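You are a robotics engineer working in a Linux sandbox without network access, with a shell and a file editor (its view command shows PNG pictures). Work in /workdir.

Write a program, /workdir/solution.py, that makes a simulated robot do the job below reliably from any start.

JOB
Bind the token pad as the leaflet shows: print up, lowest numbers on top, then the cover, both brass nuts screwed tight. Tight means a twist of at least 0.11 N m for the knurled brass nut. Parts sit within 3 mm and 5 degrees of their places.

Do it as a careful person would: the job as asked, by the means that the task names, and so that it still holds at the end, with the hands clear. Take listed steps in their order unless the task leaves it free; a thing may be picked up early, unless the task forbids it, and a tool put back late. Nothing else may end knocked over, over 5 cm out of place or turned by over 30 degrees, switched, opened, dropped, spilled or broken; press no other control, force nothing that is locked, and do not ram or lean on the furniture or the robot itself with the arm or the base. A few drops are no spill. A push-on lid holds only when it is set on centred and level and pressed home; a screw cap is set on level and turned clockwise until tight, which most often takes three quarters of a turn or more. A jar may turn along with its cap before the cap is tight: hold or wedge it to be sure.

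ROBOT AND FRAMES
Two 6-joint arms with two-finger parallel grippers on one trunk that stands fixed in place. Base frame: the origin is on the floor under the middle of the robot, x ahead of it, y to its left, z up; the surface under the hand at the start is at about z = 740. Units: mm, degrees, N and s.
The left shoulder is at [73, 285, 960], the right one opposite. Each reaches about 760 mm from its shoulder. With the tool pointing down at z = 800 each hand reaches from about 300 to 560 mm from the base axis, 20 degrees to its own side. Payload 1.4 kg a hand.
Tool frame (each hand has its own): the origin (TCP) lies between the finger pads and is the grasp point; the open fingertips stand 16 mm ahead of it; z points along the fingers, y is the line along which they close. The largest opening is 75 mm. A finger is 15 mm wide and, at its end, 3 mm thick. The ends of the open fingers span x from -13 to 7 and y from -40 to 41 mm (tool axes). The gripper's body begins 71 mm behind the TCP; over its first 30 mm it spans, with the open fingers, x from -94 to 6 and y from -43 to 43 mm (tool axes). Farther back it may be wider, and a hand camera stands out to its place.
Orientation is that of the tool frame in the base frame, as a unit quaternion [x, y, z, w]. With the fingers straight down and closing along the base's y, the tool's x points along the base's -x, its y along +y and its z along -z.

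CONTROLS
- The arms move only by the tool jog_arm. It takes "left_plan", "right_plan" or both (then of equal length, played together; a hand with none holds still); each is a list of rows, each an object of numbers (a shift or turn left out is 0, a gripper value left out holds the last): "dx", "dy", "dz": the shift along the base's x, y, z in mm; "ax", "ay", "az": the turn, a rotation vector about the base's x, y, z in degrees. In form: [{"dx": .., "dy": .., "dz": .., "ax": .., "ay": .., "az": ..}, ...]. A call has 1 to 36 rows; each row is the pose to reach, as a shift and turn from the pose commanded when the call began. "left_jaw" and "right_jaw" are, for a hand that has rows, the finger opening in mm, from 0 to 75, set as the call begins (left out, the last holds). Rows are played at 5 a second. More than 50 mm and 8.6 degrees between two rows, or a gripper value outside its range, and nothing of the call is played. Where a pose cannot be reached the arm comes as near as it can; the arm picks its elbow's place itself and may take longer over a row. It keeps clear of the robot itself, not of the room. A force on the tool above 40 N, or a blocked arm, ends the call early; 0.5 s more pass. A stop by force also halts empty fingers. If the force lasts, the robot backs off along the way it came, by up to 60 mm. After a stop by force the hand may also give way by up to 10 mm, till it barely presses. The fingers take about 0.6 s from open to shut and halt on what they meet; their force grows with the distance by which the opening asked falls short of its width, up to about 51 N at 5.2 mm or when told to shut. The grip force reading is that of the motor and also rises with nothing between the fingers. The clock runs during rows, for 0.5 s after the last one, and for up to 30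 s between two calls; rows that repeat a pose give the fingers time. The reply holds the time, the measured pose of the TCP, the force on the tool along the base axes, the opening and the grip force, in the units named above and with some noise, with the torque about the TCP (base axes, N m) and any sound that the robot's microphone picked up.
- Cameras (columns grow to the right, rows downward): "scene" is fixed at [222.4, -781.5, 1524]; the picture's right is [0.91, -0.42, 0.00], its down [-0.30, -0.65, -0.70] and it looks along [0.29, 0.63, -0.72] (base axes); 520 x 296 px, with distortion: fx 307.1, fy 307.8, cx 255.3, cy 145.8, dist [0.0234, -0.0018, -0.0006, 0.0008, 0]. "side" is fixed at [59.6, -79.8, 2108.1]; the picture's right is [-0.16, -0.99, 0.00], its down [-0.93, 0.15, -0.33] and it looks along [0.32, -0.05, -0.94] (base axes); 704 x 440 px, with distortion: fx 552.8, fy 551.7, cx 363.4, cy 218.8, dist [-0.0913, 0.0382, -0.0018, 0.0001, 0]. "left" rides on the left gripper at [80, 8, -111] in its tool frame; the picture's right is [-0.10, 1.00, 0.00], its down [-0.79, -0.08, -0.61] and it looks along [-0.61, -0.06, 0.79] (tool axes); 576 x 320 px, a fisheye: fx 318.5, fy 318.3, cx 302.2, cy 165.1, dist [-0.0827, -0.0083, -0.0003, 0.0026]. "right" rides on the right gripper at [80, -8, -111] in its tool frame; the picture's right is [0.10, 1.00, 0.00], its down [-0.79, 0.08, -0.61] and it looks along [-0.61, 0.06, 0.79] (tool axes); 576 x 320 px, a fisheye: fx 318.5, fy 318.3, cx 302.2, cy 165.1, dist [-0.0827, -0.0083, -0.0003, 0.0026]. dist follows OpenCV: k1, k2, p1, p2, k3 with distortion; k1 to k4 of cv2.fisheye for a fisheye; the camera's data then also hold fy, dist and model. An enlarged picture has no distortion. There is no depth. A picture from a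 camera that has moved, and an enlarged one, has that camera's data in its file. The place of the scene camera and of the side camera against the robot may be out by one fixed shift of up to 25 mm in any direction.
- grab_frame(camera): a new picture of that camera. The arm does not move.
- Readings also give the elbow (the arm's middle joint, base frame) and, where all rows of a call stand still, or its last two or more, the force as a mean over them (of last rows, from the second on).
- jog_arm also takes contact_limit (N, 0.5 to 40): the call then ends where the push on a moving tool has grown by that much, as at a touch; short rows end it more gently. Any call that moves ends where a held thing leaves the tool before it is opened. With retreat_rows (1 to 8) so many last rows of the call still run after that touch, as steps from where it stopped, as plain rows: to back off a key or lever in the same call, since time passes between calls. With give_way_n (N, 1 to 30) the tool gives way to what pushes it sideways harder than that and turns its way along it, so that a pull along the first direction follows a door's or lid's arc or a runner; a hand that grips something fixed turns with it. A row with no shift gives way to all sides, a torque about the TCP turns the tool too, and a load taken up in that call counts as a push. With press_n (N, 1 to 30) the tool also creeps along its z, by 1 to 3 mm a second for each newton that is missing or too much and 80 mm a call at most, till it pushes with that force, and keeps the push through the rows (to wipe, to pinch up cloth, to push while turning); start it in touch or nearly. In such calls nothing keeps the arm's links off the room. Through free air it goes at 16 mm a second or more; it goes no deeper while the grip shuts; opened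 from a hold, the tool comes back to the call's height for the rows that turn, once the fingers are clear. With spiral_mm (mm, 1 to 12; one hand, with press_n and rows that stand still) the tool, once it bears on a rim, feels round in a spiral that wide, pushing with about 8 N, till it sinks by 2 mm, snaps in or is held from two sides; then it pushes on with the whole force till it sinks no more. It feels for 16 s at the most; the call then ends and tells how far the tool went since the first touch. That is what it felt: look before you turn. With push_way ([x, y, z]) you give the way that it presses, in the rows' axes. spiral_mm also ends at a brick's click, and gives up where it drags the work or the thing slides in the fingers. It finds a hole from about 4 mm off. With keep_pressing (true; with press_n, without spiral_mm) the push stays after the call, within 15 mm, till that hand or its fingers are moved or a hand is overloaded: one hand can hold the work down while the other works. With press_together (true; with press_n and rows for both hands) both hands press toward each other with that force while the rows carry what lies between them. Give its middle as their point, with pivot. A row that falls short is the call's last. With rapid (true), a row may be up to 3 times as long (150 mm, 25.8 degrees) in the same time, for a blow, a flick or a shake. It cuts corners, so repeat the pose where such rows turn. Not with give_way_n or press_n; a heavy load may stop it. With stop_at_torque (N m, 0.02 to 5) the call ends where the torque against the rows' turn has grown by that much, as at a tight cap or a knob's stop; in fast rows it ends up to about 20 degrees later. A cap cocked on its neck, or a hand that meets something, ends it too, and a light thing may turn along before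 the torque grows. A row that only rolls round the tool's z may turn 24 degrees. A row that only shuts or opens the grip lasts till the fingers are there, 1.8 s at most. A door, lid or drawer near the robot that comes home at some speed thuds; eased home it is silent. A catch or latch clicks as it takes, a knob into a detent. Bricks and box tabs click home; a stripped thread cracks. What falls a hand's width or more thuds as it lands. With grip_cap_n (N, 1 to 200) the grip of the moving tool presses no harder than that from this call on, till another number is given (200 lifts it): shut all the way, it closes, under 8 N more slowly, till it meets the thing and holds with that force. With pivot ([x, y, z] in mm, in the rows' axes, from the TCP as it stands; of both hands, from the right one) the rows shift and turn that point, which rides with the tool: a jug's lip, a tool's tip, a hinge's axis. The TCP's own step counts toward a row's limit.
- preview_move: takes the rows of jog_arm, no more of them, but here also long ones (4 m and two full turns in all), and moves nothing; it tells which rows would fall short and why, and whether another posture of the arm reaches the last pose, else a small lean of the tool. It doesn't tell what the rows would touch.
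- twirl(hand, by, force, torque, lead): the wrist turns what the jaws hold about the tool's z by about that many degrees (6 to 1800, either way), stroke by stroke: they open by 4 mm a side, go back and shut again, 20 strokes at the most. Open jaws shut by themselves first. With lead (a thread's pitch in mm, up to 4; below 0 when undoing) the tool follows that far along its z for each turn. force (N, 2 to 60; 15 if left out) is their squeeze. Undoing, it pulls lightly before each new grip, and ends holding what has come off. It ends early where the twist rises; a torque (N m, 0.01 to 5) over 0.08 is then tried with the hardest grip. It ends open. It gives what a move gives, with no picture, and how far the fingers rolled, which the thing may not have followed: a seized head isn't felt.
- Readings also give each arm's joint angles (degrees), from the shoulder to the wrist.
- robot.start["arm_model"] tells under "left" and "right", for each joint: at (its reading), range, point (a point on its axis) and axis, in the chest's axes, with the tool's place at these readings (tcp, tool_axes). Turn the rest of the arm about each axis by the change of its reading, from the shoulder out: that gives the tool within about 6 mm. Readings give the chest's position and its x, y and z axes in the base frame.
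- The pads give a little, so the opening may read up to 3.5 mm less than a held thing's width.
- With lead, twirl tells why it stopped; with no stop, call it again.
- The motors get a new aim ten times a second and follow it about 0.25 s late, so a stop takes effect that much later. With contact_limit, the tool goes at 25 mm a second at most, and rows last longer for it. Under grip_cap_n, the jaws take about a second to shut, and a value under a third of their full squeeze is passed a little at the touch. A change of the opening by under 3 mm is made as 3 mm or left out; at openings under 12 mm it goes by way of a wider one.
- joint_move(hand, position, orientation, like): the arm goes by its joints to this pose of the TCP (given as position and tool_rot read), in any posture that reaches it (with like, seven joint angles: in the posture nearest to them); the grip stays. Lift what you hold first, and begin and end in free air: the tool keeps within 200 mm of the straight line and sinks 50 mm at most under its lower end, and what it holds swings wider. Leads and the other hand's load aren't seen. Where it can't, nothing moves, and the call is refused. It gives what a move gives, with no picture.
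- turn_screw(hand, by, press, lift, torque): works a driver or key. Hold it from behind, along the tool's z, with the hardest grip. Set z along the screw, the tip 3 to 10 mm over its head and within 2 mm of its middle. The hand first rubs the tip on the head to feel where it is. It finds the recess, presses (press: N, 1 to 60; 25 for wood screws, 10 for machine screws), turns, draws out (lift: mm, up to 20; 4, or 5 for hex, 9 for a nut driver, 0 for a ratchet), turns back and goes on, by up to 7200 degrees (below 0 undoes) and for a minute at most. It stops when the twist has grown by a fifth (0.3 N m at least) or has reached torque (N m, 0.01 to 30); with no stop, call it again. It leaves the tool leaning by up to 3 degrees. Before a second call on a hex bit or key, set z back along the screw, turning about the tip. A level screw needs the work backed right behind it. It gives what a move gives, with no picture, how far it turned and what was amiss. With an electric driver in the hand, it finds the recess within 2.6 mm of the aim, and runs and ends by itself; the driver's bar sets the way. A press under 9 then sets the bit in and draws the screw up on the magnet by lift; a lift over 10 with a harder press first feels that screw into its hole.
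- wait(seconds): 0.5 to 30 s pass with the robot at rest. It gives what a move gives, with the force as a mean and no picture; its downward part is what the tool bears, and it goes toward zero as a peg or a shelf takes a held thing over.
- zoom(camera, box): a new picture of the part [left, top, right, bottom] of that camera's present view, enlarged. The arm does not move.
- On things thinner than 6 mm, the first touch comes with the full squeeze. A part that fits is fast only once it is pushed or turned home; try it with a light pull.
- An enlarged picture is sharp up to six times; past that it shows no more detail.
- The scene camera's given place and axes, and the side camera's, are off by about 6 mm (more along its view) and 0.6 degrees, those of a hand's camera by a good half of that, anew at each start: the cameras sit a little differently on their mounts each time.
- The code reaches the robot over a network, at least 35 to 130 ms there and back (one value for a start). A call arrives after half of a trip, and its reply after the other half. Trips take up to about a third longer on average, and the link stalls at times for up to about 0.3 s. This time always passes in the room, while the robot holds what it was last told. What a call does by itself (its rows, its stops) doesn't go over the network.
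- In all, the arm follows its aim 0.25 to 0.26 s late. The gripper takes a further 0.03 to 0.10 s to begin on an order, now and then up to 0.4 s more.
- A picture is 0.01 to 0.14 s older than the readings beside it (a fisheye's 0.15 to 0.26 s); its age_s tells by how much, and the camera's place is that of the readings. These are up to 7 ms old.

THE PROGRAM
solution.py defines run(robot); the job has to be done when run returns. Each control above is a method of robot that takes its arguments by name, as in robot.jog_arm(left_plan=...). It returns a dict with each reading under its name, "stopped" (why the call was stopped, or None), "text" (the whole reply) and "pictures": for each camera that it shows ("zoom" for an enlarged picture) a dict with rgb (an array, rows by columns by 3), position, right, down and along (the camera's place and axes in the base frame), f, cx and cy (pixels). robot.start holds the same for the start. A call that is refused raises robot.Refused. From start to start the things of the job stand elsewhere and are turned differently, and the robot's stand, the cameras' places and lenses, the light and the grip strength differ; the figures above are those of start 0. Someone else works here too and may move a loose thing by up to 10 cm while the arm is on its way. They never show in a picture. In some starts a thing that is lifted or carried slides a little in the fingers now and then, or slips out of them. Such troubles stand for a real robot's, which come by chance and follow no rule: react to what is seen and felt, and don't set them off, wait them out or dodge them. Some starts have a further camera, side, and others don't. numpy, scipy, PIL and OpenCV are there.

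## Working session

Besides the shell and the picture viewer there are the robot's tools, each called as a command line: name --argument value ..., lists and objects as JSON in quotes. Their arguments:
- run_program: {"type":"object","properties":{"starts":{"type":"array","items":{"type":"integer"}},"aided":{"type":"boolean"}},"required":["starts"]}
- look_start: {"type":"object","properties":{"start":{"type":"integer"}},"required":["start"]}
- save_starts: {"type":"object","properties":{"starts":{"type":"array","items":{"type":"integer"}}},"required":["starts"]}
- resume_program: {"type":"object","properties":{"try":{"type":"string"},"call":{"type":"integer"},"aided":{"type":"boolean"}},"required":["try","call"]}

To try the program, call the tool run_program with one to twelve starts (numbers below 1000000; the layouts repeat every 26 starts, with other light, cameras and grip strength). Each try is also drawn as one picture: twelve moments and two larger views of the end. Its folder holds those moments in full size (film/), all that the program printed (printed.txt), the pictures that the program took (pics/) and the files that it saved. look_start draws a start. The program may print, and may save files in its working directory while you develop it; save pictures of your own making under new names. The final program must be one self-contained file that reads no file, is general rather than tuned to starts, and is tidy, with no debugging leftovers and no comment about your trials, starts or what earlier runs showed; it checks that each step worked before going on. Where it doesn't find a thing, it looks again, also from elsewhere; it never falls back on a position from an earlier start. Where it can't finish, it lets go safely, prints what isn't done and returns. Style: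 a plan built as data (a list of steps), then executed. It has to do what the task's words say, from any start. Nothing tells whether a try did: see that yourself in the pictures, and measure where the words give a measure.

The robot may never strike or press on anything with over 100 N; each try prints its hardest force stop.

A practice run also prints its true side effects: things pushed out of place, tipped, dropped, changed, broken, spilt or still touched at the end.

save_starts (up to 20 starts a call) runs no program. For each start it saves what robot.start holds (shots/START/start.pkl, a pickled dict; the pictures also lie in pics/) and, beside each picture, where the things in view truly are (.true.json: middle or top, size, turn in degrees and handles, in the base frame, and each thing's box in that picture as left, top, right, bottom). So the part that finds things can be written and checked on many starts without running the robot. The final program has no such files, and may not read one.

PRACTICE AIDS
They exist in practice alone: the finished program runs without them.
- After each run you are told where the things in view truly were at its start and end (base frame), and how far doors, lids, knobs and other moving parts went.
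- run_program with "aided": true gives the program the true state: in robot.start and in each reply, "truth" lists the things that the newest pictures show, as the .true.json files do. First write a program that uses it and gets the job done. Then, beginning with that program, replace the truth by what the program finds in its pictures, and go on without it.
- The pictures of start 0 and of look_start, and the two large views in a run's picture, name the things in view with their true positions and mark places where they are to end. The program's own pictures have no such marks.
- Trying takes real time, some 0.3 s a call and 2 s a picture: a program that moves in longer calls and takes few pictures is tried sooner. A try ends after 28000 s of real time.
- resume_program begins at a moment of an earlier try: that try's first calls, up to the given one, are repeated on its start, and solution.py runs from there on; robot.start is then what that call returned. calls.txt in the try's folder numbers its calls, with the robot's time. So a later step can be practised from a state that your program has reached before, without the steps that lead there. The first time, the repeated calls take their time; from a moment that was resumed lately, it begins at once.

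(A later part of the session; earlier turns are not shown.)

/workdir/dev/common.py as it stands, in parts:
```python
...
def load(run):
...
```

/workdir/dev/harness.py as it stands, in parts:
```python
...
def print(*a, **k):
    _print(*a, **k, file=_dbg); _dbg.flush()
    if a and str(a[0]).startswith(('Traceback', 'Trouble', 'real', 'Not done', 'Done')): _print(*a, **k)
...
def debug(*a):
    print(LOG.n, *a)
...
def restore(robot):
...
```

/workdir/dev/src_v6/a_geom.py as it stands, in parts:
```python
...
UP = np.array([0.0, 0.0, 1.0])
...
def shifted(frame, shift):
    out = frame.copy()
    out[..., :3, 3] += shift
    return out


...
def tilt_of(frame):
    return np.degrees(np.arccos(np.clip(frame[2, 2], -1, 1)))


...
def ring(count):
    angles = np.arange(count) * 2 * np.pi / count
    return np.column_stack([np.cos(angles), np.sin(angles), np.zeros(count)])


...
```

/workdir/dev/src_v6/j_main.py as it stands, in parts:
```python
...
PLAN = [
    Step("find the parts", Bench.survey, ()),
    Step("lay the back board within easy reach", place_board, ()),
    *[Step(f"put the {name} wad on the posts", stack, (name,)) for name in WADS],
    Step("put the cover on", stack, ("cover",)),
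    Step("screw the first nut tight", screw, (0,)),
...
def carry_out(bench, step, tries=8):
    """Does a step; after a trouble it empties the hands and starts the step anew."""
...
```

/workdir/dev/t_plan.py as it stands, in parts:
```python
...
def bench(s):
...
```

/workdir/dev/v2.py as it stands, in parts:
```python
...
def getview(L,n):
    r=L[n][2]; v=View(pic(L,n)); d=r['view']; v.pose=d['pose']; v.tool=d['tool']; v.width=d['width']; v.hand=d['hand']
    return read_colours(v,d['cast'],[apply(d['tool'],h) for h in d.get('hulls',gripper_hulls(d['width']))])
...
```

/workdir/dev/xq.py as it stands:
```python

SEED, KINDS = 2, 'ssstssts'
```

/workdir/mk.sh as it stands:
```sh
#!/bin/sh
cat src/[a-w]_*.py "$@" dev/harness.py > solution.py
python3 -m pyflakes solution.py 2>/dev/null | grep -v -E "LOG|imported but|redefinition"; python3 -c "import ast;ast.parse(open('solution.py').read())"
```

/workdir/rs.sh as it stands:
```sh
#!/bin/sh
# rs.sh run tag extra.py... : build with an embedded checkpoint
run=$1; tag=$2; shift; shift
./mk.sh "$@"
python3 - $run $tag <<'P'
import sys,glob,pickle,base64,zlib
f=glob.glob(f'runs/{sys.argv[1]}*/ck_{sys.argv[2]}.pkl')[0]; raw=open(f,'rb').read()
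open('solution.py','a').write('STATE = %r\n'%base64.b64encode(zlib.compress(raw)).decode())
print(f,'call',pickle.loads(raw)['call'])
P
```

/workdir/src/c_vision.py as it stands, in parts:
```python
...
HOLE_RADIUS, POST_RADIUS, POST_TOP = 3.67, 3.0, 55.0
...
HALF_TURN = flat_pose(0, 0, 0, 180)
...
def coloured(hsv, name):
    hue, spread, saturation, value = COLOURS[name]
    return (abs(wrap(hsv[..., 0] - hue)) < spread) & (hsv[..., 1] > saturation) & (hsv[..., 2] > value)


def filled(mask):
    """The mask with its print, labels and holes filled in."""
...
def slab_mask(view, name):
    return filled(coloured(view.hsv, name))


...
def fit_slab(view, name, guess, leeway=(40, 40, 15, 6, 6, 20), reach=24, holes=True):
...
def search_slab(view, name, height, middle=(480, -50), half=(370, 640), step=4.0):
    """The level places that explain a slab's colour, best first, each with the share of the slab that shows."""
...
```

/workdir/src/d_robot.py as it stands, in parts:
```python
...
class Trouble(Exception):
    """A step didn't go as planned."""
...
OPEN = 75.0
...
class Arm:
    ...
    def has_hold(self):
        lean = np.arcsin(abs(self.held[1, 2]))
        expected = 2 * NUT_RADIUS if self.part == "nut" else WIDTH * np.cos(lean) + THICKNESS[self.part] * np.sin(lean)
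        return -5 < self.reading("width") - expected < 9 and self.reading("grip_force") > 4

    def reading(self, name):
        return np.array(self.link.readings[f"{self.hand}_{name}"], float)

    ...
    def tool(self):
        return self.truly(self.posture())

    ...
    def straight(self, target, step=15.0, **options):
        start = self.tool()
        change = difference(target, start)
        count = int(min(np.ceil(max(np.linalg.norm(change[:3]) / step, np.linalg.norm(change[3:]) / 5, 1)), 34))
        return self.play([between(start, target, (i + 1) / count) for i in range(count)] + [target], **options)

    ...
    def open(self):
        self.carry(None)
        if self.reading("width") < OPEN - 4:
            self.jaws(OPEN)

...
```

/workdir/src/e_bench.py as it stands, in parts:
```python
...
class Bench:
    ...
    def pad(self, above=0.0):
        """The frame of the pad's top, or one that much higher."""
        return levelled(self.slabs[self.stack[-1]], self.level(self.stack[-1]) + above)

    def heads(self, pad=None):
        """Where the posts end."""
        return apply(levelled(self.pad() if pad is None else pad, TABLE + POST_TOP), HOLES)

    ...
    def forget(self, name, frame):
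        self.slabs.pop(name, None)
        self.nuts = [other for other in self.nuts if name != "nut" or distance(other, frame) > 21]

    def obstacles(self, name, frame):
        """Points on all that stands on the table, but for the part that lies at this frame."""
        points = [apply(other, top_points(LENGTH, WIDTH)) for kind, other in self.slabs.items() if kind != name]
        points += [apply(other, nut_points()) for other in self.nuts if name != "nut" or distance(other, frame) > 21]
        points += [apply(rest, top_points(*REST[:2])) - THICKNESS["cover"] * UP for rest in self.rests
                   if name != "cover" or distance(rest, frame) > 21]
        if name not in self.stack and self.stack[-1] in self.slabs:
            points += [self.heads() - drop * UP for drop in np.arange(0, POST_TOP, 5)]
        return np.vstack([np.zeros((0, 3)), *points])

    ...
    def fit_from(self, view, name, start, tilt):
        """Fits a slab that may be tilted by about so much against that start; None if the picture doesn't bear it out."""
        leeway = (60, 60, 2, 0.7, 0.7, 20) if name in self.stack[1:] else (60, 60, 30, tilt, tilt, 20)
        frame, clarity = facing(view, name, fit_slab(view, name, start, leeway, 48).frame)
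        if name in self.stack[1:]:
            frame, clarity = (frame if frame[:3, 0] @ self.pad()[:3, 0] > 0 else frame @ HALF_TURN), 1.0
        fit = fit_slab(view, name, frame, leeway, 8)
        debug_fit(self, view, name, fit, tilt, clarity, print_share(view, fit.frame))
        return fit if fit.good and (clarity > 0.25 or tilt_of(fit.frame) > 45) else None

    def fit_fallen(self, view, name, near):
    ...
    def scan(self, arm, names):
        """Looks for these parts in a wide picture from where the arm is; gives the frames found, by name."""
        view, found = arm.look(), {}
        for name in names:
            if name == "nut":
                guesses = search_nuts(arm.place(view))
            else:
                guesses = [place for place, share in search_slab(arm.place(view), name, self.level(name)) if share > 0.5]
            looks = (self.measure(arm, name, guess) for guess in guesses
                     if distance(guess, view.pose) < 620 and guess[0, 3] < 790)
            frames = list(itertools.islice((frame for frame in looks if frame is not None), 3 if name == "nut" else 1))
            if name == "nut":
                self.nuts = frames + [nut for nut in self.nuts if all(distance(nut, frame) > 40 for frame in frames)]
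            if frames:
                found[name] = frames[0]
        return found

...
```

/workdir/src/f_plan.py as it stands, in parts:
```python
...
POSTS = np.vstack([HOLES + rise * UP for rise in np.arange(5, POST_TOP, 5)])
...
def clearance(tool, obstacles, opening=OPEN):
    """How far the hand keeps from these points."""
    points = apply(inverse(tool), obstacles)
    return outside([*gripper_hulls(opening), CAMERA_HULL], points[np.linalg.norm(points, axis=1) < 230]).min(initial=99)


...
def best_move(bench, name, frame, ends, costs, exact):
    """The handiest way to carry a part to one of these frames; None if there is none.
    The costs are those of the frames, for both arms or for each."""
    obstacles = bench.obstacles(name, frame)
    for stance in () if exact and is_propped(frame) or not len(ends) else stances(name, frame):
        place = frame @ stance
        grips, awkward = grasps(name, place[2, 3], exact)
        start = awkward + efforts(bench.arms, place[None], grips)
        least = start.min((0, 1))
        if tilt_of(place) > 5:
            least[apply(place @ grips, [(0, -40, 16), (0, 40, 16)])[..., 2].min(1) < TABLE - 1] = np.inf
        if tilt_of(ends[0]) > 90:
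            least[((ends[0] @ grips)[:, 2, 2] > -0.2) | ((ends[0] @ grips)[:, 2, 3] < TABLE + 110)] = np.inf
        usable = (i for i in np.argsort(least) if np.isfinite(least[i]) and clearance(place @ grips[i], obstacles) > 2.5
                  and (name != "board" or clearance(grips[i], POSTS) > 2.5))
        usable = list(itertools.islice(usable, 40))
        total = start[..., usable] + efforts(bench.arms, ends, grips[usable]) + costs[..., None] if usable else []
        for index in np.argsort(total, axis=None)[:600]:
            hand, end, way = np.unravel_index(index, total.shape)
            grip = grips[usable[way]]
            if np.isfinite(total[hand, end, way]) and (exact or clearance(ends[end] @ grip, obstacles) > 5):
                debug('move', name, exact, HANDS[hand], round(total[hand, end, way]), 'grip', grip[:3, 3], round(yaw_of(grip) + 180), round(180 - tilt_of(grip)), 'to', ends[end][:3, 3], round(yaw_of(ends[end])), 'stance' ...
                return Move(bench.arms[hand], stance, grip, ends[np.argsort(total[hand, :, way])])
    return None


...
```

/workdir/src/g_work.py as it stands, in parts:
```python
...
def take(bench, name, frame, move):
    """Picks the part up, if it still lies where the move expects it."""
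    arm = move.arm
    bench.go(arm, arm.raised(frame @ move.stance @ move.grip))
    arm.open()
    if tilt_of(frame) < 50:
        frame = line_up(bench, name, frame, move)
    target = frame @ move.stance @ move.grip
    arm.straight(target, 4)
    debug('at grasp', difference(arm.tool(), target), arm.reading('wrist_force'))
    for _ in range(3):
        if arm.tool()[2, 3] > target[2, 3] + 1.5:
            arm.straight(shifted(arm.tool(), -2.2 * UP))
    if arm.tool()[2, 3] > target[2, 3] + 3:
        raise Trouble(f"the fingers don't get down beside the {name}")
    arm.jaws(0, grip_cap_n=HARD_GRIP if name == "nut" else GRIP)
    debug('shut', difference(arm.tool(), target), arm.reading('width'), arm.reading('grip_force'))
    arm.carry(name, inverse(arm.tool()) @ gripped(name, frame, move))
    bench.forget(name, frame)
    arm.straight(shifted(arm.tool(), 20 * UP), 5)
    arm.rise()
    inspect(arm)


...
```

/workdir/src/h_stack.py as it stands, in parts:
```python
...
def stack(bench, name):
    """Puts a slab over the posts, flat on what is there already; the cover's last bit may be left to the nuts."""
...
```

View /workdir/dev/t.png

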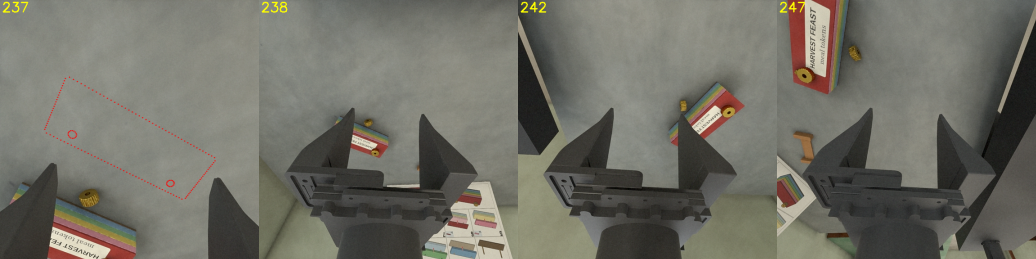

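```bash
cd /workdir && python3 - <<'E'
from dev.sub import sub
sub('src/c_vision.py',
('''    return filled(coloured(view.hsv, name))
''','''    """Where the picture has a slab's colour; the cover's white label counts as its own."""
    mask = filled(coloured(view.hsv, name))
    spanned = np.zeros_like(mask)
    if name == "cover":
        for contour in cv2.findContours(mask.astype(np.uint8), cv2.RETR_EXTERNAL, cv2.CHAIN_APPROX_SIMPLE)[0]:
            cv2.fillConvexPoly(spanned, cv2.convexHull(contour), 1)
    return np.maximum(mask, spanned * (view.hsv[..., 2] > 1.15))
'''))
sub('src/e_bench.py',('if share > 0.5]','if share > 0.4]'))
sub('src/d_robot.py',
('''        return -5 < self.reading("width") - expected < 9 and''','''        return -5 < self.reading("width") - expected < (1 if self.part == "nut" else 9) and'''))
sub('src/f_plan.py',
('''        usable = (i for i in np.argsort(least) if np.isfinite(least[i]) and clearance(place @ grips[i], obstacles) > 2.5
                  and (name != "board" or clearance(grips[i], POSTS) > 2.5))
''','''        usable = (i for i in np.argsort(least) if np.isfinite(least[i])
                  and all(clearance(place @ grips[i], obstacles, opening) > 2.5 for opening in openings)
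                  and (name != "board" or clearance(grips[i], POSTS) > 2.5))
'''),
('''    obstacles = bench.obstacles(name, frame)
    for stance in''','''    obstacles, openings = bench.obstacles(name, frame), np.arange(OPEN, 22, -7) if name == "nut" else [OPEN]
    for stance in'''))
sub('src/e_bench.py',
('''            points += [self.heads() - drop * UP for drop in np.arange(0, POST_TOP, 5)]
''','''            points += [self.heads() - drop * UP for drop in np.arange(5, POST_TOP, 5)]
            points += [head + POST_RADIUS * ring(6) for head in self.heads()]
'''))
sub('src/g_work.py',
('''    bench.forget(name, frame)
    arm.straight(shifted(arm.tool(), 20 * UP), 5)
''','''    if not arm.has_hold():
        arm.open()
        raise Trouble(f"the fingers haven't got the {name}")
    bench.forget(name, frame)
    arm.straight(shifted(arm.tool(), 20 * UP), 5)
'''))
E
cd dev; python3 - <<'E'
from v2 import *
L=load('061_start54')
for n in range(237,292):
    if L[n][2].get('view'):
        v=getview(L,n); r=[(p[:2,3].round().tolist(),round(s,2)) for p,s in search_slab(v,'cover',786.7)]
        if r: print(n,r)
E
```

```text
238 [([456.0, -406.0], 0.4)]
242 [([460.0, -402.0], 0.42)]
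247 [([460.0, -406.0], 0.68), ([780.0, -18.0], 0.37)]
250 [([452.0, -418.0], 0.49)]
251 [([460.0, -406.0], 0.55)]
254 [([460.0, -402.0], 0.49)]
255 [([456.0, -406.0], 0.74)]
259 [([760.0, -234.0], 0.63)]
265 [([756.0, -222.0], 0.72)]
268 [([768.0, -54.0], 0.34)]
274 [([456.0, -402.0], 0.49)]
277 [([768.0, -18.0], 0.45)]
280 [([768.0, -6.0], 0.56)]
283 [([756.0, -198.0], 0.63), ([460.0, -402.0], 0.5), ([768.0, -2.0], 0.41)]
284 [([756.0, -198.0], 0.66)]
287 [([460.0, -402.0], 0.91), ([732.0, -234.0], 0.73), ([812.0, -190.0], 0.32)]
288 [([728.0, -234.0], 0.69), ([792.0, -170.0], 0.41), ([816.0, -258.0], 0.32)]
```

```bash
cd /workdir && python3 - <<'E'
from dev.sub import sub
sub('src/e_bench.py',
('''        if name in self.stack[1:]:
            frame, clarity = (frame if frame[:3, 0] @ self.pad()[:3, 0] > 0 else frame @ HALF_TURN), 1.0
        fit = fit_slab(view, name, frame, leeway, 8)
''','''        if name in self.stack[1:] and clarity < 0.5 and frame[:3, 0] @ self.pad()[:3, 0] < 0:
            frame = frame @ HALF_TURN
        fit = fit_slab(view, name, frame, leeway, 8)
'''),
('''        return fit if fit.good and (clarity > 0.25 or tilt_of(fit.frame) > 45) else None
''','''        sure = fit.support[2:4].min() > 0.2 if name in self.stack[1:] else clarity > 0.25 or tilt_of(fit.frame) > 45
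        return fit if fit.good and sure else None
'''))
sub('src/e_bench.py',(' and clarity < 0.5 and frame',' and frame'))
E
./rs.sh 055_start54 cover6 dev/xq.py dev/xnd.py
```

```text
runs/055_start54/ck_cover6.pkl call 392
```

resume_program --try "055_start54" --call 392 --aided true

```text
start 54: the program ran to its end; ended at 888 s after 172 calls; force stops 0; side effects: vr pad nut1 is still touched; picture: runs/062_start54/film.png
truly, at the start (base frame, mm): back board middle [316.0, -337.0, 767.0], turned 105.0 degrees; blue token wad middle [452.0, -141.0, 745.0], turned 34.0 degrees; green token wad middle [487.0, -300.0, 745.0], turned -138.0 degrees; yellow token wad middle [472.0, 51.0, 745.0], turned -65.0 degrees; pink token wad middle [638.0, -368.0, 745.0], turned -108.0 degrees; red pad cover middle [628.0, -160.0, 755.0], turned -111.0 degrees; knurled brass nut middle [564.0, 122.0, 745.0], turned -25.0 degrees; knurled brass nut middle [567.0, -490.0, 745.0], turned 15.0 degrees; cover rest middle [628.0, -160.0, 747.0], turned -111.0 degrees
truly, at the end (base frame, mm): back board middle [339.0, -320.0, 767.0], turned -119.0 degrees; blue token wad middle [339.0, -320.0, 749.0], turned -119.0 degrees; green token wad middle [339.0, -320.0, 759.0], turned -119.0 degrees; yellow token wad middle [339.0, -319.0, 769.0], turned -119.0 degrees; pink token wad middle [339.0, -319.0, 779.0], turned -119.0 degrees; red pad cover middle [340.0, -319.0, 785.0], turned -119.0 degrees; knurled brass nut middle [564.0, 122.0, 745.0], turned -25.0 degrees; knurled brass nut middle [375.0, -281.0, 800.0], turned -62.0 degrees; cover rest middle [628.0, -160.0, 747.0], turned -111.0 degrees
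Trouble: the nut slipped from the right hand
Trouble: the nut slipped from the right hand
Trouble: the nut slipped from the right hand
Traceback (most recent call last):
  File "solution.py", line 2209, in run
    _run(L)
    ~~~~^^^
  File "solution.py", line 2179, in run
    carry_out(b, PLAN[7], len(KINDS) + 5)
    ~~~~~~~~~^^^^^^^^^^^^^^^^^^^^^^^^^^^^
  File "solution.py", line 2129, in carry_out
    step.action(bench, *step.arguments)
    ~~~~~~~~~~~^^^^^^^^^^^^^^^^^^^^^^^^
  File "solution.py", line 2096, in screw
    run_down(bench, arm, post, centre)
    ~~~~~~~~^^^^^^^^^^^^^^^^^^^^^^^^^^
  File "solution.py", line 2176, in run_down
    debug('SET'); raise SystemError
                  ^^^^^^^^^^^^^^^^^
SystemError

real 296 calls 172
```

```bash
cd /workdir && grep -E "DROP|slide|STOPPED|RESULT|SET|nudge" $(ls -d runs/* | tail -1)/dbg.txt | cut -c1-110 | head -30
```

```text
59 DROP [ 1. -4. 16.] [([564.0, 122.0, 745.0], 0), ([428.0, -337.0, 745.0], 180)]
93 DROP [-17.  13.  15.] [([564.0, 122.0, 745.0], 0), ([360.0, -280.0, 792.0], 180)]
102 slide nut right 30 grip [ 0.  0. 16.] 0 by [53.62 45.    0.  ] [ 0.86 33.31]
119 nudge right [ 437.96 -254.16  757.95] [ 0.97 -0.26  0.  ]
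161 DROP [-2.  5.  5.] [([564.0, 122.0, 745.0], 0), ([376.0, -282.0, 799.0], 18)]
172 SET
    debug('SET'); raise SystemError
```

```bash
cd /workdir && grep -n grab_frame runs/062_start54/calls.txt | tail -3; cat > dev/x26.py <<'E'

def run(robot):
    b = restore(robot)
    carry_out(b, PLAN[7], 4)
    r = robot.grab_frame(camera='scene')
    debug('TRUTH', [(np.round(t['centre']).tolist(), t['tilt']) for t in r['truth'] if 'nut' in t['name']])
E
./rs.sh 055_start54 cover6 dev/x26.py
```

```text
451:451 707.1 s grab_frame
485:485 752.8 s grab_frame
553:553 869.3 s grab_frame
runs/055_start54/ck_cover6.pkl call 392
```

resume_program --try "062_start54" --call 553 --aided true

```text
start 54: the program ran to its end; ended at 1240 s after 197 calls; force stops 0; side effects: none; picture: runs/063_start54/film.png
truly, at the start (base frame, mm): back board middle [316.0, -337.0, 767.0], turned 105.0 degrees; blue token wad middle [452.0, -141.0, 745.0], turned 34.0 degrees; green token wad middle [487.0, -300.0, 745.0], turned -138.0 degrees; yellow token wad middle [472.0, 51.0, 745.0], turned -65.0 degrees; pink token wad middle [638.0, -368.0, 745.0], turned -108.0 degrees; red pad cover middle [628.0, -160.0, 755.0], turned -111.0 degrees; knurled brass nut middle [564.0, 122.0, 745.0], turned -25.0 degrees; knurled brass nut middle [567.0, -490.0, 745.0], turned 15.0 degrees; cover rest middle [628.0, -160.0, 747.0], turned -111.0 degrees
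truly, at the end (base frame, mm): back board middle [349.0, -313.0, 767.0], turned -126.0 degrees; blue token wad middle [349.0, -313.0, 749.0], turned -127.0 degrees; green token wad middle [349.0, -313.0, 759.0], turned -127.0 degrees; yellow token wad middle [350.0, -312.0, 769.0], turned -126.0 degrees; pink token wad middle [350.0, -312.0, 779.0], turned -126.0 degrees; red pad cover middle [350.0, -312.0, 785.0], turned -126.0 degrees; knurled brass nut middle [564.0, 122.0, 745.0], turned -25.0 degrees; knurled brass nut middle [394.0, -281.0, 792.0], turned -88.0 degrees; cover rest middle [628.0, -160.0, 747.0], turned -111.0 degrees
real 668 calls 197
```

```bash
cd /workdir && grep -E "TRUTH|Trouble|on post|regrip|stroke|tighten|STOPPED|RESULT|nudge" $(ls -d runs/* | tail -1)/dbg.txt | cut -c1-130 | (head -14; echo ...; tail -7)
```

```text
5 on post 0 [-0.36  1.59 12.51]
10 regrip [-2.36 -0.93  0.  ] [ 1.12  1.33 -1.79] 19.3
12 stroke 186 0.52 [ 379.16 -283.57  803.28] 810.9 19.3 [1.  0.  6.9] [-0.12  0.    0.01]
20 regrip [-0.79  1.52  0.  ] [ 0.73  0.26 -0.54] 19.3
22 stroke 179 1.01 [ 380.46 -282.4   802.79] 812.7 19.3 [ 2.3 -0.9  7.6] [-0.18  0.25  0.07]
32 regrip [-1.07  0.18  0.  ] [ 0.13  0.23 -1.24] 19.3
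34 stroke 180 1.51 [ 380.56 -284.96  802.29] 811.8 19.3 [ 3.3 -0.8  7.9] [-0.18  0.22  0.08]
42 regrip [-0.2   3.14  0.  ] [-0.64 -0.06 -1.74] 19.3
44 stroke 179 2.01 [ 379.79 -281.89  801.79] 810.6 19.3 [ 0.1 -1.4  7.8] [-0.09  0.03  0.06]
52 regrip [0.82 0.05 0.  ] [-0.11  0.04 -0.4 ] 19.3
54 stroke 180 2.5 [ 380.94 -282.98  801.3 ] 810.9 19.3 [-1.1 -1.4  9.2] [-0.1   0.25  0.06]
62 regrip [0.13 1.71 0.  ] [-1.04  0.26 -1.37] 19.3
64 stroke 179 3.0 [ 380.61 -282.77  800.8 ] 810.0 19.3 [ 1.9 -0.5  7.9] [-0.16  0.27  0.05]
73 regrip [0.42 1.73 0.  ] [-0.79  0.11 -0.47] 19.3
...
```

```bash
cd /workdir && ./mk.sh && rm -rf dev/src_v6 && cp -r src dev/src_v6
```

```text
(no output)
```

run_program --starts '[58,59,60,61,62,63,64,65,66,67,68,69]'

```text
start 58: the program ran to its end; ended at 2865 s after 1545 calls; force stops 0; side effects: none; picture: runs/064_start58/film.png
truly, at the start (base frame, mm): back board middle [480.0, -13.0, 767.0], turned 172.0 degrees; blue token wad middle [525.0, 298.0, 745.0], turned -128.0 degrees; green token wad middle [345.0, -125.0, 745.0], turned -98.0 degrees; yellow token wad middle [348.0, 117.0, 745.0], turned -135.0 degrees; pink token wad middle [599.0, -290.0, 745.0], turned -52.0 degrees; red pad cover middle [634.0, 21.0, 755.0], turned -103.0 degrees; knurled brass nut middle [570.0, 187.0, 745.0], turned -154.0 degrees; knurled brass nut middle [509.0, -147.0, 745.0], turned 101.0 degrees; cover rest middle [634.0, 21.0, 747.0], turned -103.0 degrees
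truly, at the end (base frame, mm): back board middle [448.0, 52.0, 767.0], turned 23.0 degrees; blue token wad middle [448.0, 52.0, 749.0], turned 23.0 degrees; green token wad middle [448.0, 52.0, 759.0], turned 23.0 degrees; yellow token wad middle [448.0, 52.0, 769.0], turned 23.0 degrees; pink token wad middle [448.0, 52.0, 779.0], turned 23.0 degrees; red pad cover middle [448.0, 52.0, 785.0], turned 23.0 degrees; knurled brass nut middle [394.0, 48.0, 792.0], turned -46.0 degrees; knurled brass nut middle [489.0, 88.0, 792.0], turned -155.0 degrees
Trouble: the cover doesn't lie flat on the pad
Trouble: the cover doesn't lie flat on the pad
Trouble: the cover doesn't go onto the posts
Done: the pad is bound
real 3922 calls 1545

start 59: the program ran to its end; ended at 1754 s after 1002 calls; force stops 0; side effects: none; picture: runs/064_start59/film.png
truly, at the start (base frame, mm): back board middle [545.0, -218.0, 767.0], turned -58.0 degrees; blue token wad middle [693.0, 317.0, 745.0], turned -72.0 degrees; green token wad middle [459.0, -35.0, 745.0], turned -54.0 degrees; yellow token wad middle [543.0, 173.0, 745.0], turned -139.0 degrees; pink token wad middle [415.0, -384.0, 745.0], turned 84.0 degrees; red pad cover middle [578.0, -26.0, 755.0], turned -87.0 degrees; knurled brass nut middle [390.0, 358.0, 745.0], turned 106.0 degrees; knurled brass nut middle [610.0, -364.0, 745.0], turned -57.0 degrees; cover rest middle [578.0, -26.0, 747.0], turned -87.0 degrees
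truly, at the end (base frame, mm): back board middle [448.0, -172.0, 767.0], turned -65.0 degrees; blue token wad middle [449.0, -172.0, 749.0], turned -65.0 degrees; green token wad middle [449.0, -172.0, 759.0], turned -65.0 degrees; yellow token wad middle [448.0, -172.0, 769.0], turned -65.0 degrees; pink token wad middle [448.0, -172.0, 779.0], turned -65.0 degrees; red pad cover middle [448.0, -172.0, 785.0], turned -65.0 degrees; knurled brass nut middle [486.0, -212.0, 792.0], turned 31.0 degrees; knurled brass nut middle [442.0, -118.0, 792.0], turned -54.0 degrees
Done: the pad is bound
real 2297 calls 1002

start 60: the program ran to its end; ended at 1420 s after 843 calls; force stops 0; side effects: none; picture: runs/064_start60/film.png
truly, at the start (base frame, mm): back board middle [374.0, -71.0, 767.0], turned -126.0 degrees; blue token wad middle [528.0, 330.0, 745.0], turned 178.0 degrees; green token wad middle [395.0, -280.0, 745.0], turned 41.0 degrees; yellow token wad middle [345.0, 124.0, 745.0], turned -80.0 degrees; pink token wad middle [636.0, -544.0, 745.0], turned 127.0 degrees; red pad cover middle [520.0, -50.0, 755.0], turned -106.0 degrees; knurled brass nut middle [560.0, 108.0, 745.0], turned 23.0 degrees; knurled brass nut middle [502.0, -366.0, 745.0], turned -48.0 degrees
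truly, at the end (base frame, mm): back board middle [386.0, -55.0, 767.0], turned -132.0 degrees; blue token wad middle [386.0, -56.0, 749.0], turned -132.0 degrees; green token wad middle [386.0, -55.0, 759.0], turned -132.0 degrees; yellow token wad middle [386.0, -55.0, 769.0], turned -132.0 degrees; pink token wad middle [386.0, -55.0, 779.0], turned -132.0 degrees; red pad cover middle [386.0, -54.0, 785.0], turned -132.0 degrees; knurled brass nut middle [434.0, -28.0, 792.0], turned -115.0 degrees; knurled brass nut middle [364.0, -105.0, 792.0], turned -47.0 degrees
Done: the pad is bound
real 1908 calls 843

start 61: the program ran to its end; ended at 1504 s after 883 calls; force stops 0; side effects: none; picture: runs/064_start61/film.png
truly, at the start (base frame, mm): back board middle [509.0, -59.0, 767.0], turned 99.0 degrees; blue token wad middle [540.0, 213.0, 745.0], turned 31.0 degrees; green token wad middle [416.0, -325.0, 745.0], turned -174.0 degrees; yellow token wad middle [364.0, -122.0, 745.0], turned -157.0 degrees; pink token wad middle [656.0, -317.0, 745.0], turned -78.0 degrees; red pad cover middle [618.0, -6.0, 755.0], turned -74.0 degrees; knurled brass nut middle [345.0, 94.0, 745.0], turned -20.0 degrees; knurled brass nut middle [480.0, -182.0, 745.0], turned 54.0 degrees
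truly, at the end (base frame, mm): back board middle [347.0, -9.0, 767.0], turned 21.0 degrees; blue token wad middle [347.0, -9.0, 749.0], turned 21.0 degrees; green token wad middle [347.0, -9.0, 759.0], turned 22.0 degrees; yellow token wad middle [347.0, -9.0, 769.0], turned 21.0 degrees; pink token wad middle [347.0, -9.0, 779.0], turned 22.0 degrees; red pad cover middle [347.0, -9.0, 785.0], turned 21.0 degrees; knurled brass nut middle [292.0, -12.0, 792.0], turned -81.0 degrees; knurled brass nut middle [389.0, 26.0, 792.0], turned 145.0 degrees
Done: the pad is bound
real 1992 calls 883

start 62: the program ran to its end; ended at 657 s after 533 calls; force stops 0; side effects: none; picture: runs/064_start62/film.png
truly, at the start (base frame, mm): back board middle [576.0, -226.0, 767.0], turned -127.0 degrees; blue token wad middle [321.0, 37.0, 745.0], turned -40.0 degrees; green token wad middle [324.0, -187.0, 745.0], turned 150.0 degrees; yellow token wad middle [274.0, 238.0, 745.0], turned -125.0 degrees; pink token wad middle [368.0, -422.0, 745.0], turned -163.0 degrees; red pad cover middle [555.0, 58.0, 755.0], turned -93.0 degrees; knurled brass nut middle [481.0, -26.0, 745.0], turned -72.0 degrees; knurled brass nut middle [482.0, -250.0, 745.0], turned 176.0 degrees; cover rest middle [555.0, 58.0, 747.0], turned -93.0 degrees
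truly, at the end (base frame, mm): back board middle [431.0, -149.0, 767.0], turned 140.0 degrees; blue token wad middle [341.0, 2.0, 745.0], turned -140.0 degrees; green token wad middle [324.0, -187.0, 745.0], turned 150.0 degrees; yellow token wad middle [274.0, 238.0, 745.0], turned -125.0 degrees; pink token wad middle [368.0, -422.0, 745.0], turned -163.0 degrees; red pad cover middle [555.0, 58.0, 755.0], turned -93.0 degrees; knurled brass nut middle [481.0, -26.0, 745.0], turned -72.0 degrees; knurled brass nut middle [482.0, -250.0, 745.0], turned 176.0 degrees
Trouble: the posts can't be made out
Trouble: the posts can't be made out
Trouble: the posts can't be made out
Trouble: the posts can't be made out
Trouble: the posts can't be made out
Trouble: the posts can't be made out
Trouble: the posts can't be made out
Trouble: the posts can't be made out
Not done: put the blue wad on the posts; put the green wad on the posts; put the yellow wad on the posts; put the pink wad on the posts; put the cover on; screw the first nut tight; screw the second nut tight
real 789 calls 533

start 63: the program ran to its end; ended at 1704 s after 952 calls; force stops 0; side effects: none; picture: runs/064_start63/film.png
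truly, at the start (base frame, mm): back board middle [426.0, -150.0, 767.0], turned -3.0 degrees; blue token wad middle [647.0, 250.0, 745.0], turned -86.0 degrees; green token wad middle [433.0, -289.0, 745.0], turned -25.0 degrees; yellow token wad middle [436.0, 142.0, 745.0], turned -37.0 degrees; pink token wad middle [449.0, -25.0, 745.0], turned 100.0 degrees; red pad cover middle [642.0, 16.0, 755.0], turned -124.0 degrees; knurled brass nut middle [502.0, 298.0, 745.0], turned 61.0 degrees; knurled brass nut middle [637.0, -139.0, 745.0], turned 114.0 degrees; cover rest middle [642.0, 16.0, 747.0], turned -124.0 degrees
truly, at the end (base frame, mm): back board middle [448.0, -143.0, 767.0], turned -16.0 degrees; blue token wad middle [448.0, -143.0, 749.0], turned -16.0 degrees; green token wad middle [448.0, -143.0, 759.0], turned -16.0 degrees; yellow token wad middle [448.0, -143.0, 769.0], turned -16.0 degrees; pink token wad middle [448.0, -143.0, 779.0], turned -16.0 degrees; red pad cover middle [447.0, -143.0, 785.0], turned -16.0 degrees; knurled brass nut middle [503.0, -141.0, 792.0], turned -50.0 degrees; knurled brass nut middle [403.0, -112.0, 792.0], turned 67.0 degrees
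Trouble: the yellow slipped from the left hand
Trouble: the cover slipped from the right hand
Trouble: the nut slipped from the left hand
Done: the pad is bound
real 2240 calls 952

start 64: the program ran to its end; ended at 1531 s after 864 calls; force stops 0; side effects: none; picture: runs/064_start64/film.png
truly, at the start (base frame, mm): back board middle [336.0, 1.0, 767.0], turned 27.0 degrees; blue token wad middle [597.0, 194.0, 745.0], turned -41.0 degrees; green token wad middle [425.0, -122.0, 745.0], turned -169.0 degrees; yellow token wad middle [402.0, 300.0, 745.0], turned 76.0 degrees; pink token wad middle [609.0, -202.0, 745.0], turned 81.0 degrees; red pad cover middle [602.0, 26.0, 755.0], turned -79.0 degrees; knurled brass nut middle [516.0, 16.0, 745.0], turned -52.0 degrees; knurled brass nut middle [543.0, -395.0, 745.0], turned -86.0 degrees; cover rest middle [602.0, 26.0, 747.0], turned -79.0 degrees
truly, at the end (base frame, mm): back board middle [337.0, -6.0, 767.0], turned 11.0 degrees; blue token wad middle [337.0, -6.0, 749.0], turned 11.0 degrees; green token wad middle [337.0, -6.0, 759.0], turned 11.0 degrees; yellow token wad middle [337.0, -6.0, 769.0], turned 11.0 degrees; pink token wad middle [337.0, -6.0, 779.0], turned 11.0 degrees; red pad cover middle [337.0, -6.0, 785.0], turned 11.0 degrees; knurled brass nut middle [283.0, 1.0, 792.0], turned 64.0 degrees; knurled brass nut middle [385.0, 21.0, 792.0], turned 99.0 degrees
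Trouble: the yellow isn't where it was
Done: the pad is bound
real 2052 calls 864

start 65: the program ran to its end; ended at 1496 s after 882 calls; force stops 0; side effects: none; picture: runs/064_start65/film.png
truly, at the start (base frame, mm): back board middle [472.0, -68.0, 767.0], turned 180.0 degrees; blue token wad middle [498.0, 115.0, 745.0], turned 0.0 degrees; green token wad middle [334.0, -229.0, 745.0], turned -180.0 degrees; yellow token wad middle [322.0, 166.0, 745.0], turned 9.0 degrees; pink token wad middle [663.0, -285.0, 745.0], turned 140.0 degrees; red pad cover middle [614.0, -112.0, 755.0], turned -97.0 degrees; knurled brass nut middle [499.0, 210.0, 745.0], turned -6.0 degrees; knurled brass nut middle [441.0, -155.0, 745.0], turned 78.0 degrees
truly, at the end (base frame, mm): back board middle [390.0, -32.0, 767.0], turned 128.0 degrees; blue token wad middle [390.0, -32.0, 749.0], turned 128.0 degrees; green token wad middle [390.0, -32.0, 759.0], turned 128.0 degrees; yellow token wad middle [390.0, -32.0, 769.0], turned 128.0 degrees; pink token wad middle [390.0, -32.0, 779.0], turned 128.0 degrees; red pad cover middle [390.0, -32.0, 785.0], turned 128.0 degrees; knurled brass nut middle [345.0, -1.0, 792.0], turned -27.0 degrees; knurled brass nut middle [408.0, -83.0, 792.0], turned 167.0 degrees
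Done: the pad is bound
real 1934 calls 882

start 66: the program ran to its end; ended at 1532 s after 866 calls; force stops 0; side effects: none; picture: runs/064_start66/film.png
truly, at the start (base frame, mm): back board middle [482.0, -190.0, 767.0], turned -93.0 degrees; blue token wad middle [665.0, 80.0, 745.0], turned 161.0 degrees; green token wad middle [489.0, -477.0, 745.0], turned -71.0 degrees; yellow token wad middle [337.0, -20.0, 745.0], turned 11.0 degrees; pink token wad middle [628.0, -400.0, 745.0], turned 72.0 degrees; red pad cover middle [607.0, -90.0, 755.0], turned -80.0 degrees; knurled brass nut middle [485.0, -43.0, 745.0], turned -89.0 degrees; knurled brass nut middle [465.0, -328.0, 745.0], turned 79.0 degrees
truly, at the end (base frame, mm): back board middle [447.0, -169.0, 767.0], turned 112.0 degrees; blue token wad middle [447.0, -169.0, 749.0], turned 112.0 degrees; green token wad middle [448.0, -168.0, 759.0], turned 112.0 degrees; yellow token wad middle [447.0, -169.0, 769.0], turned 113.0 degrees; pink token wad middle [448.0, -169.0, 779.0], turned 112.0 degrees; red pad cover middle [447.0, -169.0, 785.0], turned 113.0 degrees; knurled brass nut middle [452.0, -223.0, 792.0], turned 27.0 degrees; knurled brass nut middle [412.0, -127.0, 792.0], turned -179.0 degrees
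Trouble: the yellow slipped from the right hand
Done: the pad is bound
real 2027 calls 866

start 67: the program ran to its end; ended at 1609 s after 938 calls; force stops 0; side effects: none; picture: runs/064_start67/film.png
truly, at the start (base frame, mm): back board middle [400.0, -106.0, 767.0], turned -121.0 degrees; blue token wad middle [571.0, 44.0, 745.0], turned -75.0 degrees; green token wad middle [483.0, -292.0, 745.0], turned 29.0 degrees; yellow token wad middle [563.0, 222.0, 745.0], turned 64.0 degrees; pink token wad middle [682.0, -454.0, 745.0], turned -176.0 degrees; red pad cover middle [664.0, -89.0, 755.0], turned -93.0 degrees; knurled brass nut middle [394.0, 76.0, 745.0], turned 125.0 degrees; knurled brass nut middle [663.0, -270.0, 745.0], turned 132.0 degrees
truly, at the end (base frame, mm): back board middle [396.0, -97.0, 767.0], turned -130.0 degrees; blue token wad middle [396.0, -97.0, 749.0], turned -130.0 degrees; green token wad middle [396.0, -97.0, 759.0], turned -130.0 degrees; yellow token wad middle [396.0, -97.0, 769.0], turned -130.0 degrees; pink token wad middle [396.0, -97.0, 779.0], turned -130.0 degrees; red pad cover middle [396.0, -96.0, 785.0], turned -130.0 degrees; knurled brass nut middle [443.0, -68.0, 792.0], turned -131.0 degrees; knurled brass nut middle [375.0, -148.0, 792.0], turned -45.0 degrees
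Trouble: the green slipped from the right hand
Trouble: the nut slipped from the right hand
Trouble: the nut slipped from the right hand
Done: the pad is bound
real 2119 calls 938

start 68: the program ran to its end; ended at 1910 s after 1064 calls; force stops 0; side effects: none; picture: runs/064_start68/film.png
truly, at the start (base frame, mm): back board middle [519.0, -85.0, 767.0], turned -76.0 degrees; blue token wad middle [336.0, 141.0, 745.0], turned 133.0 degrees; green token wad middle [351.0, -183.0, 745.0], turned -19.0 degrees; yellow token wad middle [376.0, -30.0, 745.0], turned 108.0 degrees; pink token wad middle [549.0, -299.0, 745.0], turned 61.0 degrees; red pad cover middle [611.0, -73.0, 755.0], turned -92.0 degrees; knurled brass nut middle [498.0, 126.0, 745.0], turned 97.0 degrees; knurled brass nut middle [669.0, -332.0, 745.0], turned 136.0 degrees
truly, at the end (base frame, mm): back board middle [475.0, -263.0, 767.0], turned 41.0 degrees; blue token wad middle [475.0, -263.0, 749.0], turned 41.0 degrees; green token wad middle [475.0, -263.0, 759.0], turned 41.0 degrees; yellow token wad middle [475.0, -264.0, 769.0], turned 41.0 degrees; pink token wad middle [475.0, -264.0, 779.0], turned 41.0 degrees; red pad cover middle [475.0, -264.0, 785.0], turned 41.0 degrees; knurled brass nut middle [503.0, -216.0, 792.0], turned 180.0 degrees; knurled brass nut middle [425.0, -284.0, 792.0], turned -24.0 degrees
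Trouble: the blue slipped from the right hand
Trouble: the green slipped from the right hand
Trouble: the green slipped from the right hand
Trouble: the green slipped from the right hand
Trouble: the yellow slipped from the right hand
Done: the pad is bound
real 2244 calls 1064

start 69: the program ran to its end; ended at 1478 s after 874 calls; force stops 0; side effects: none; picture: runs/064_start69/film.png
truly, at the start (base frame, mm): back board middle [516.0, -98.0, 767.0], turned -119.0 degrees; blue token wad middle [578.0, 242.0, 745.0], turned -112.0 degrees; green token wad middle [317.0, -237.0, 745.0], turned 26.0 degrees; yellow token wad middle [424.0, 82.0, 745.0], turned -112.0 degrees; pink token wad middle [535.0, -440.0, 745.0], turned 53.0 degrees; red pad cover middle [683.0, -171.0, 755.0], turned -65.0 degrees; knurled brass nut middle [380.0, 249.0, 745.0], turned -68.0 degrees; knurled brass nut middle [519.0, -207.0, 745.0], turned 57.0 degrees
truly, at the end (base frame, mm): back board middle [405.0, -80.0, 767.0], turned 150.0 degrees; blue token wad middle [406.0, -80.0, 749.0], turned 150.0 degrees; green token wad middle [406.0, -80.0, 759.0], turned 150.0 degrees; yellow token wad middle [405.0, -80.0, 769.0], turned 150.0 degrees; pink token wad middle [405.0, -80.0, 779.0], turned 150.0 degrees; red pad cover middle [406.0, -80.0, 785.0], turned 150.0 degrees; knurled brass nut middle [352.0, -68.0, 792.0], turned -122.0 degrees; knurled brass nut middle [442.0, -121.0, 792.0], turned 29.0 degrees
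Done: the pad is bound
real 2000 calls 874
```

```bash
cd /workdir && ls && wc -l src/*.py && ls runs | tail -20 && cat runs/064_start62/printed.txt | tail -30
```

```text
dev
drop.sh
last.sh
mk.sh
pics
rs.sh
runs
shots
solution.py
src
start0
   174 src/a_geom.py
    44 src/b_cam.py
   444 src/c_vision.py
   379 src/d_robot.py
   206 src/e_bench.py
   205 src/f_plan.py
   291 src/g_work.py
   156 src/h_stack.py
   201 src/i_nuts.py
    44 src/j_main.py
  2144 total
056_start51
057_start40
058_start54
059_start54
060_start54
061_start54
062_start54
063_start54
064_start58
064_start59
064_start60
064_start61
064_start62
064_start63
064_start64
064_start65
064_start66
064_start67
064_start68
064_start69
Trouble: the posts can't be made out
Trouble: the posts can't be made out
Trouble: the posts can't be made out
Trouble: the posts can't be made out
Trouble: the posts can't be made out
Trouble: the posts can't be made out
Trouble: the posts can't be made out
Trouble: the posts can't be made out
Not done: put the blue wad on the posts; put the green wad on the posts; put the yellow wad on the posts; put the pink wad on the posts; put the cover on; screw the first nut tight; screw the second nut tight
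real 789 calls 533
```

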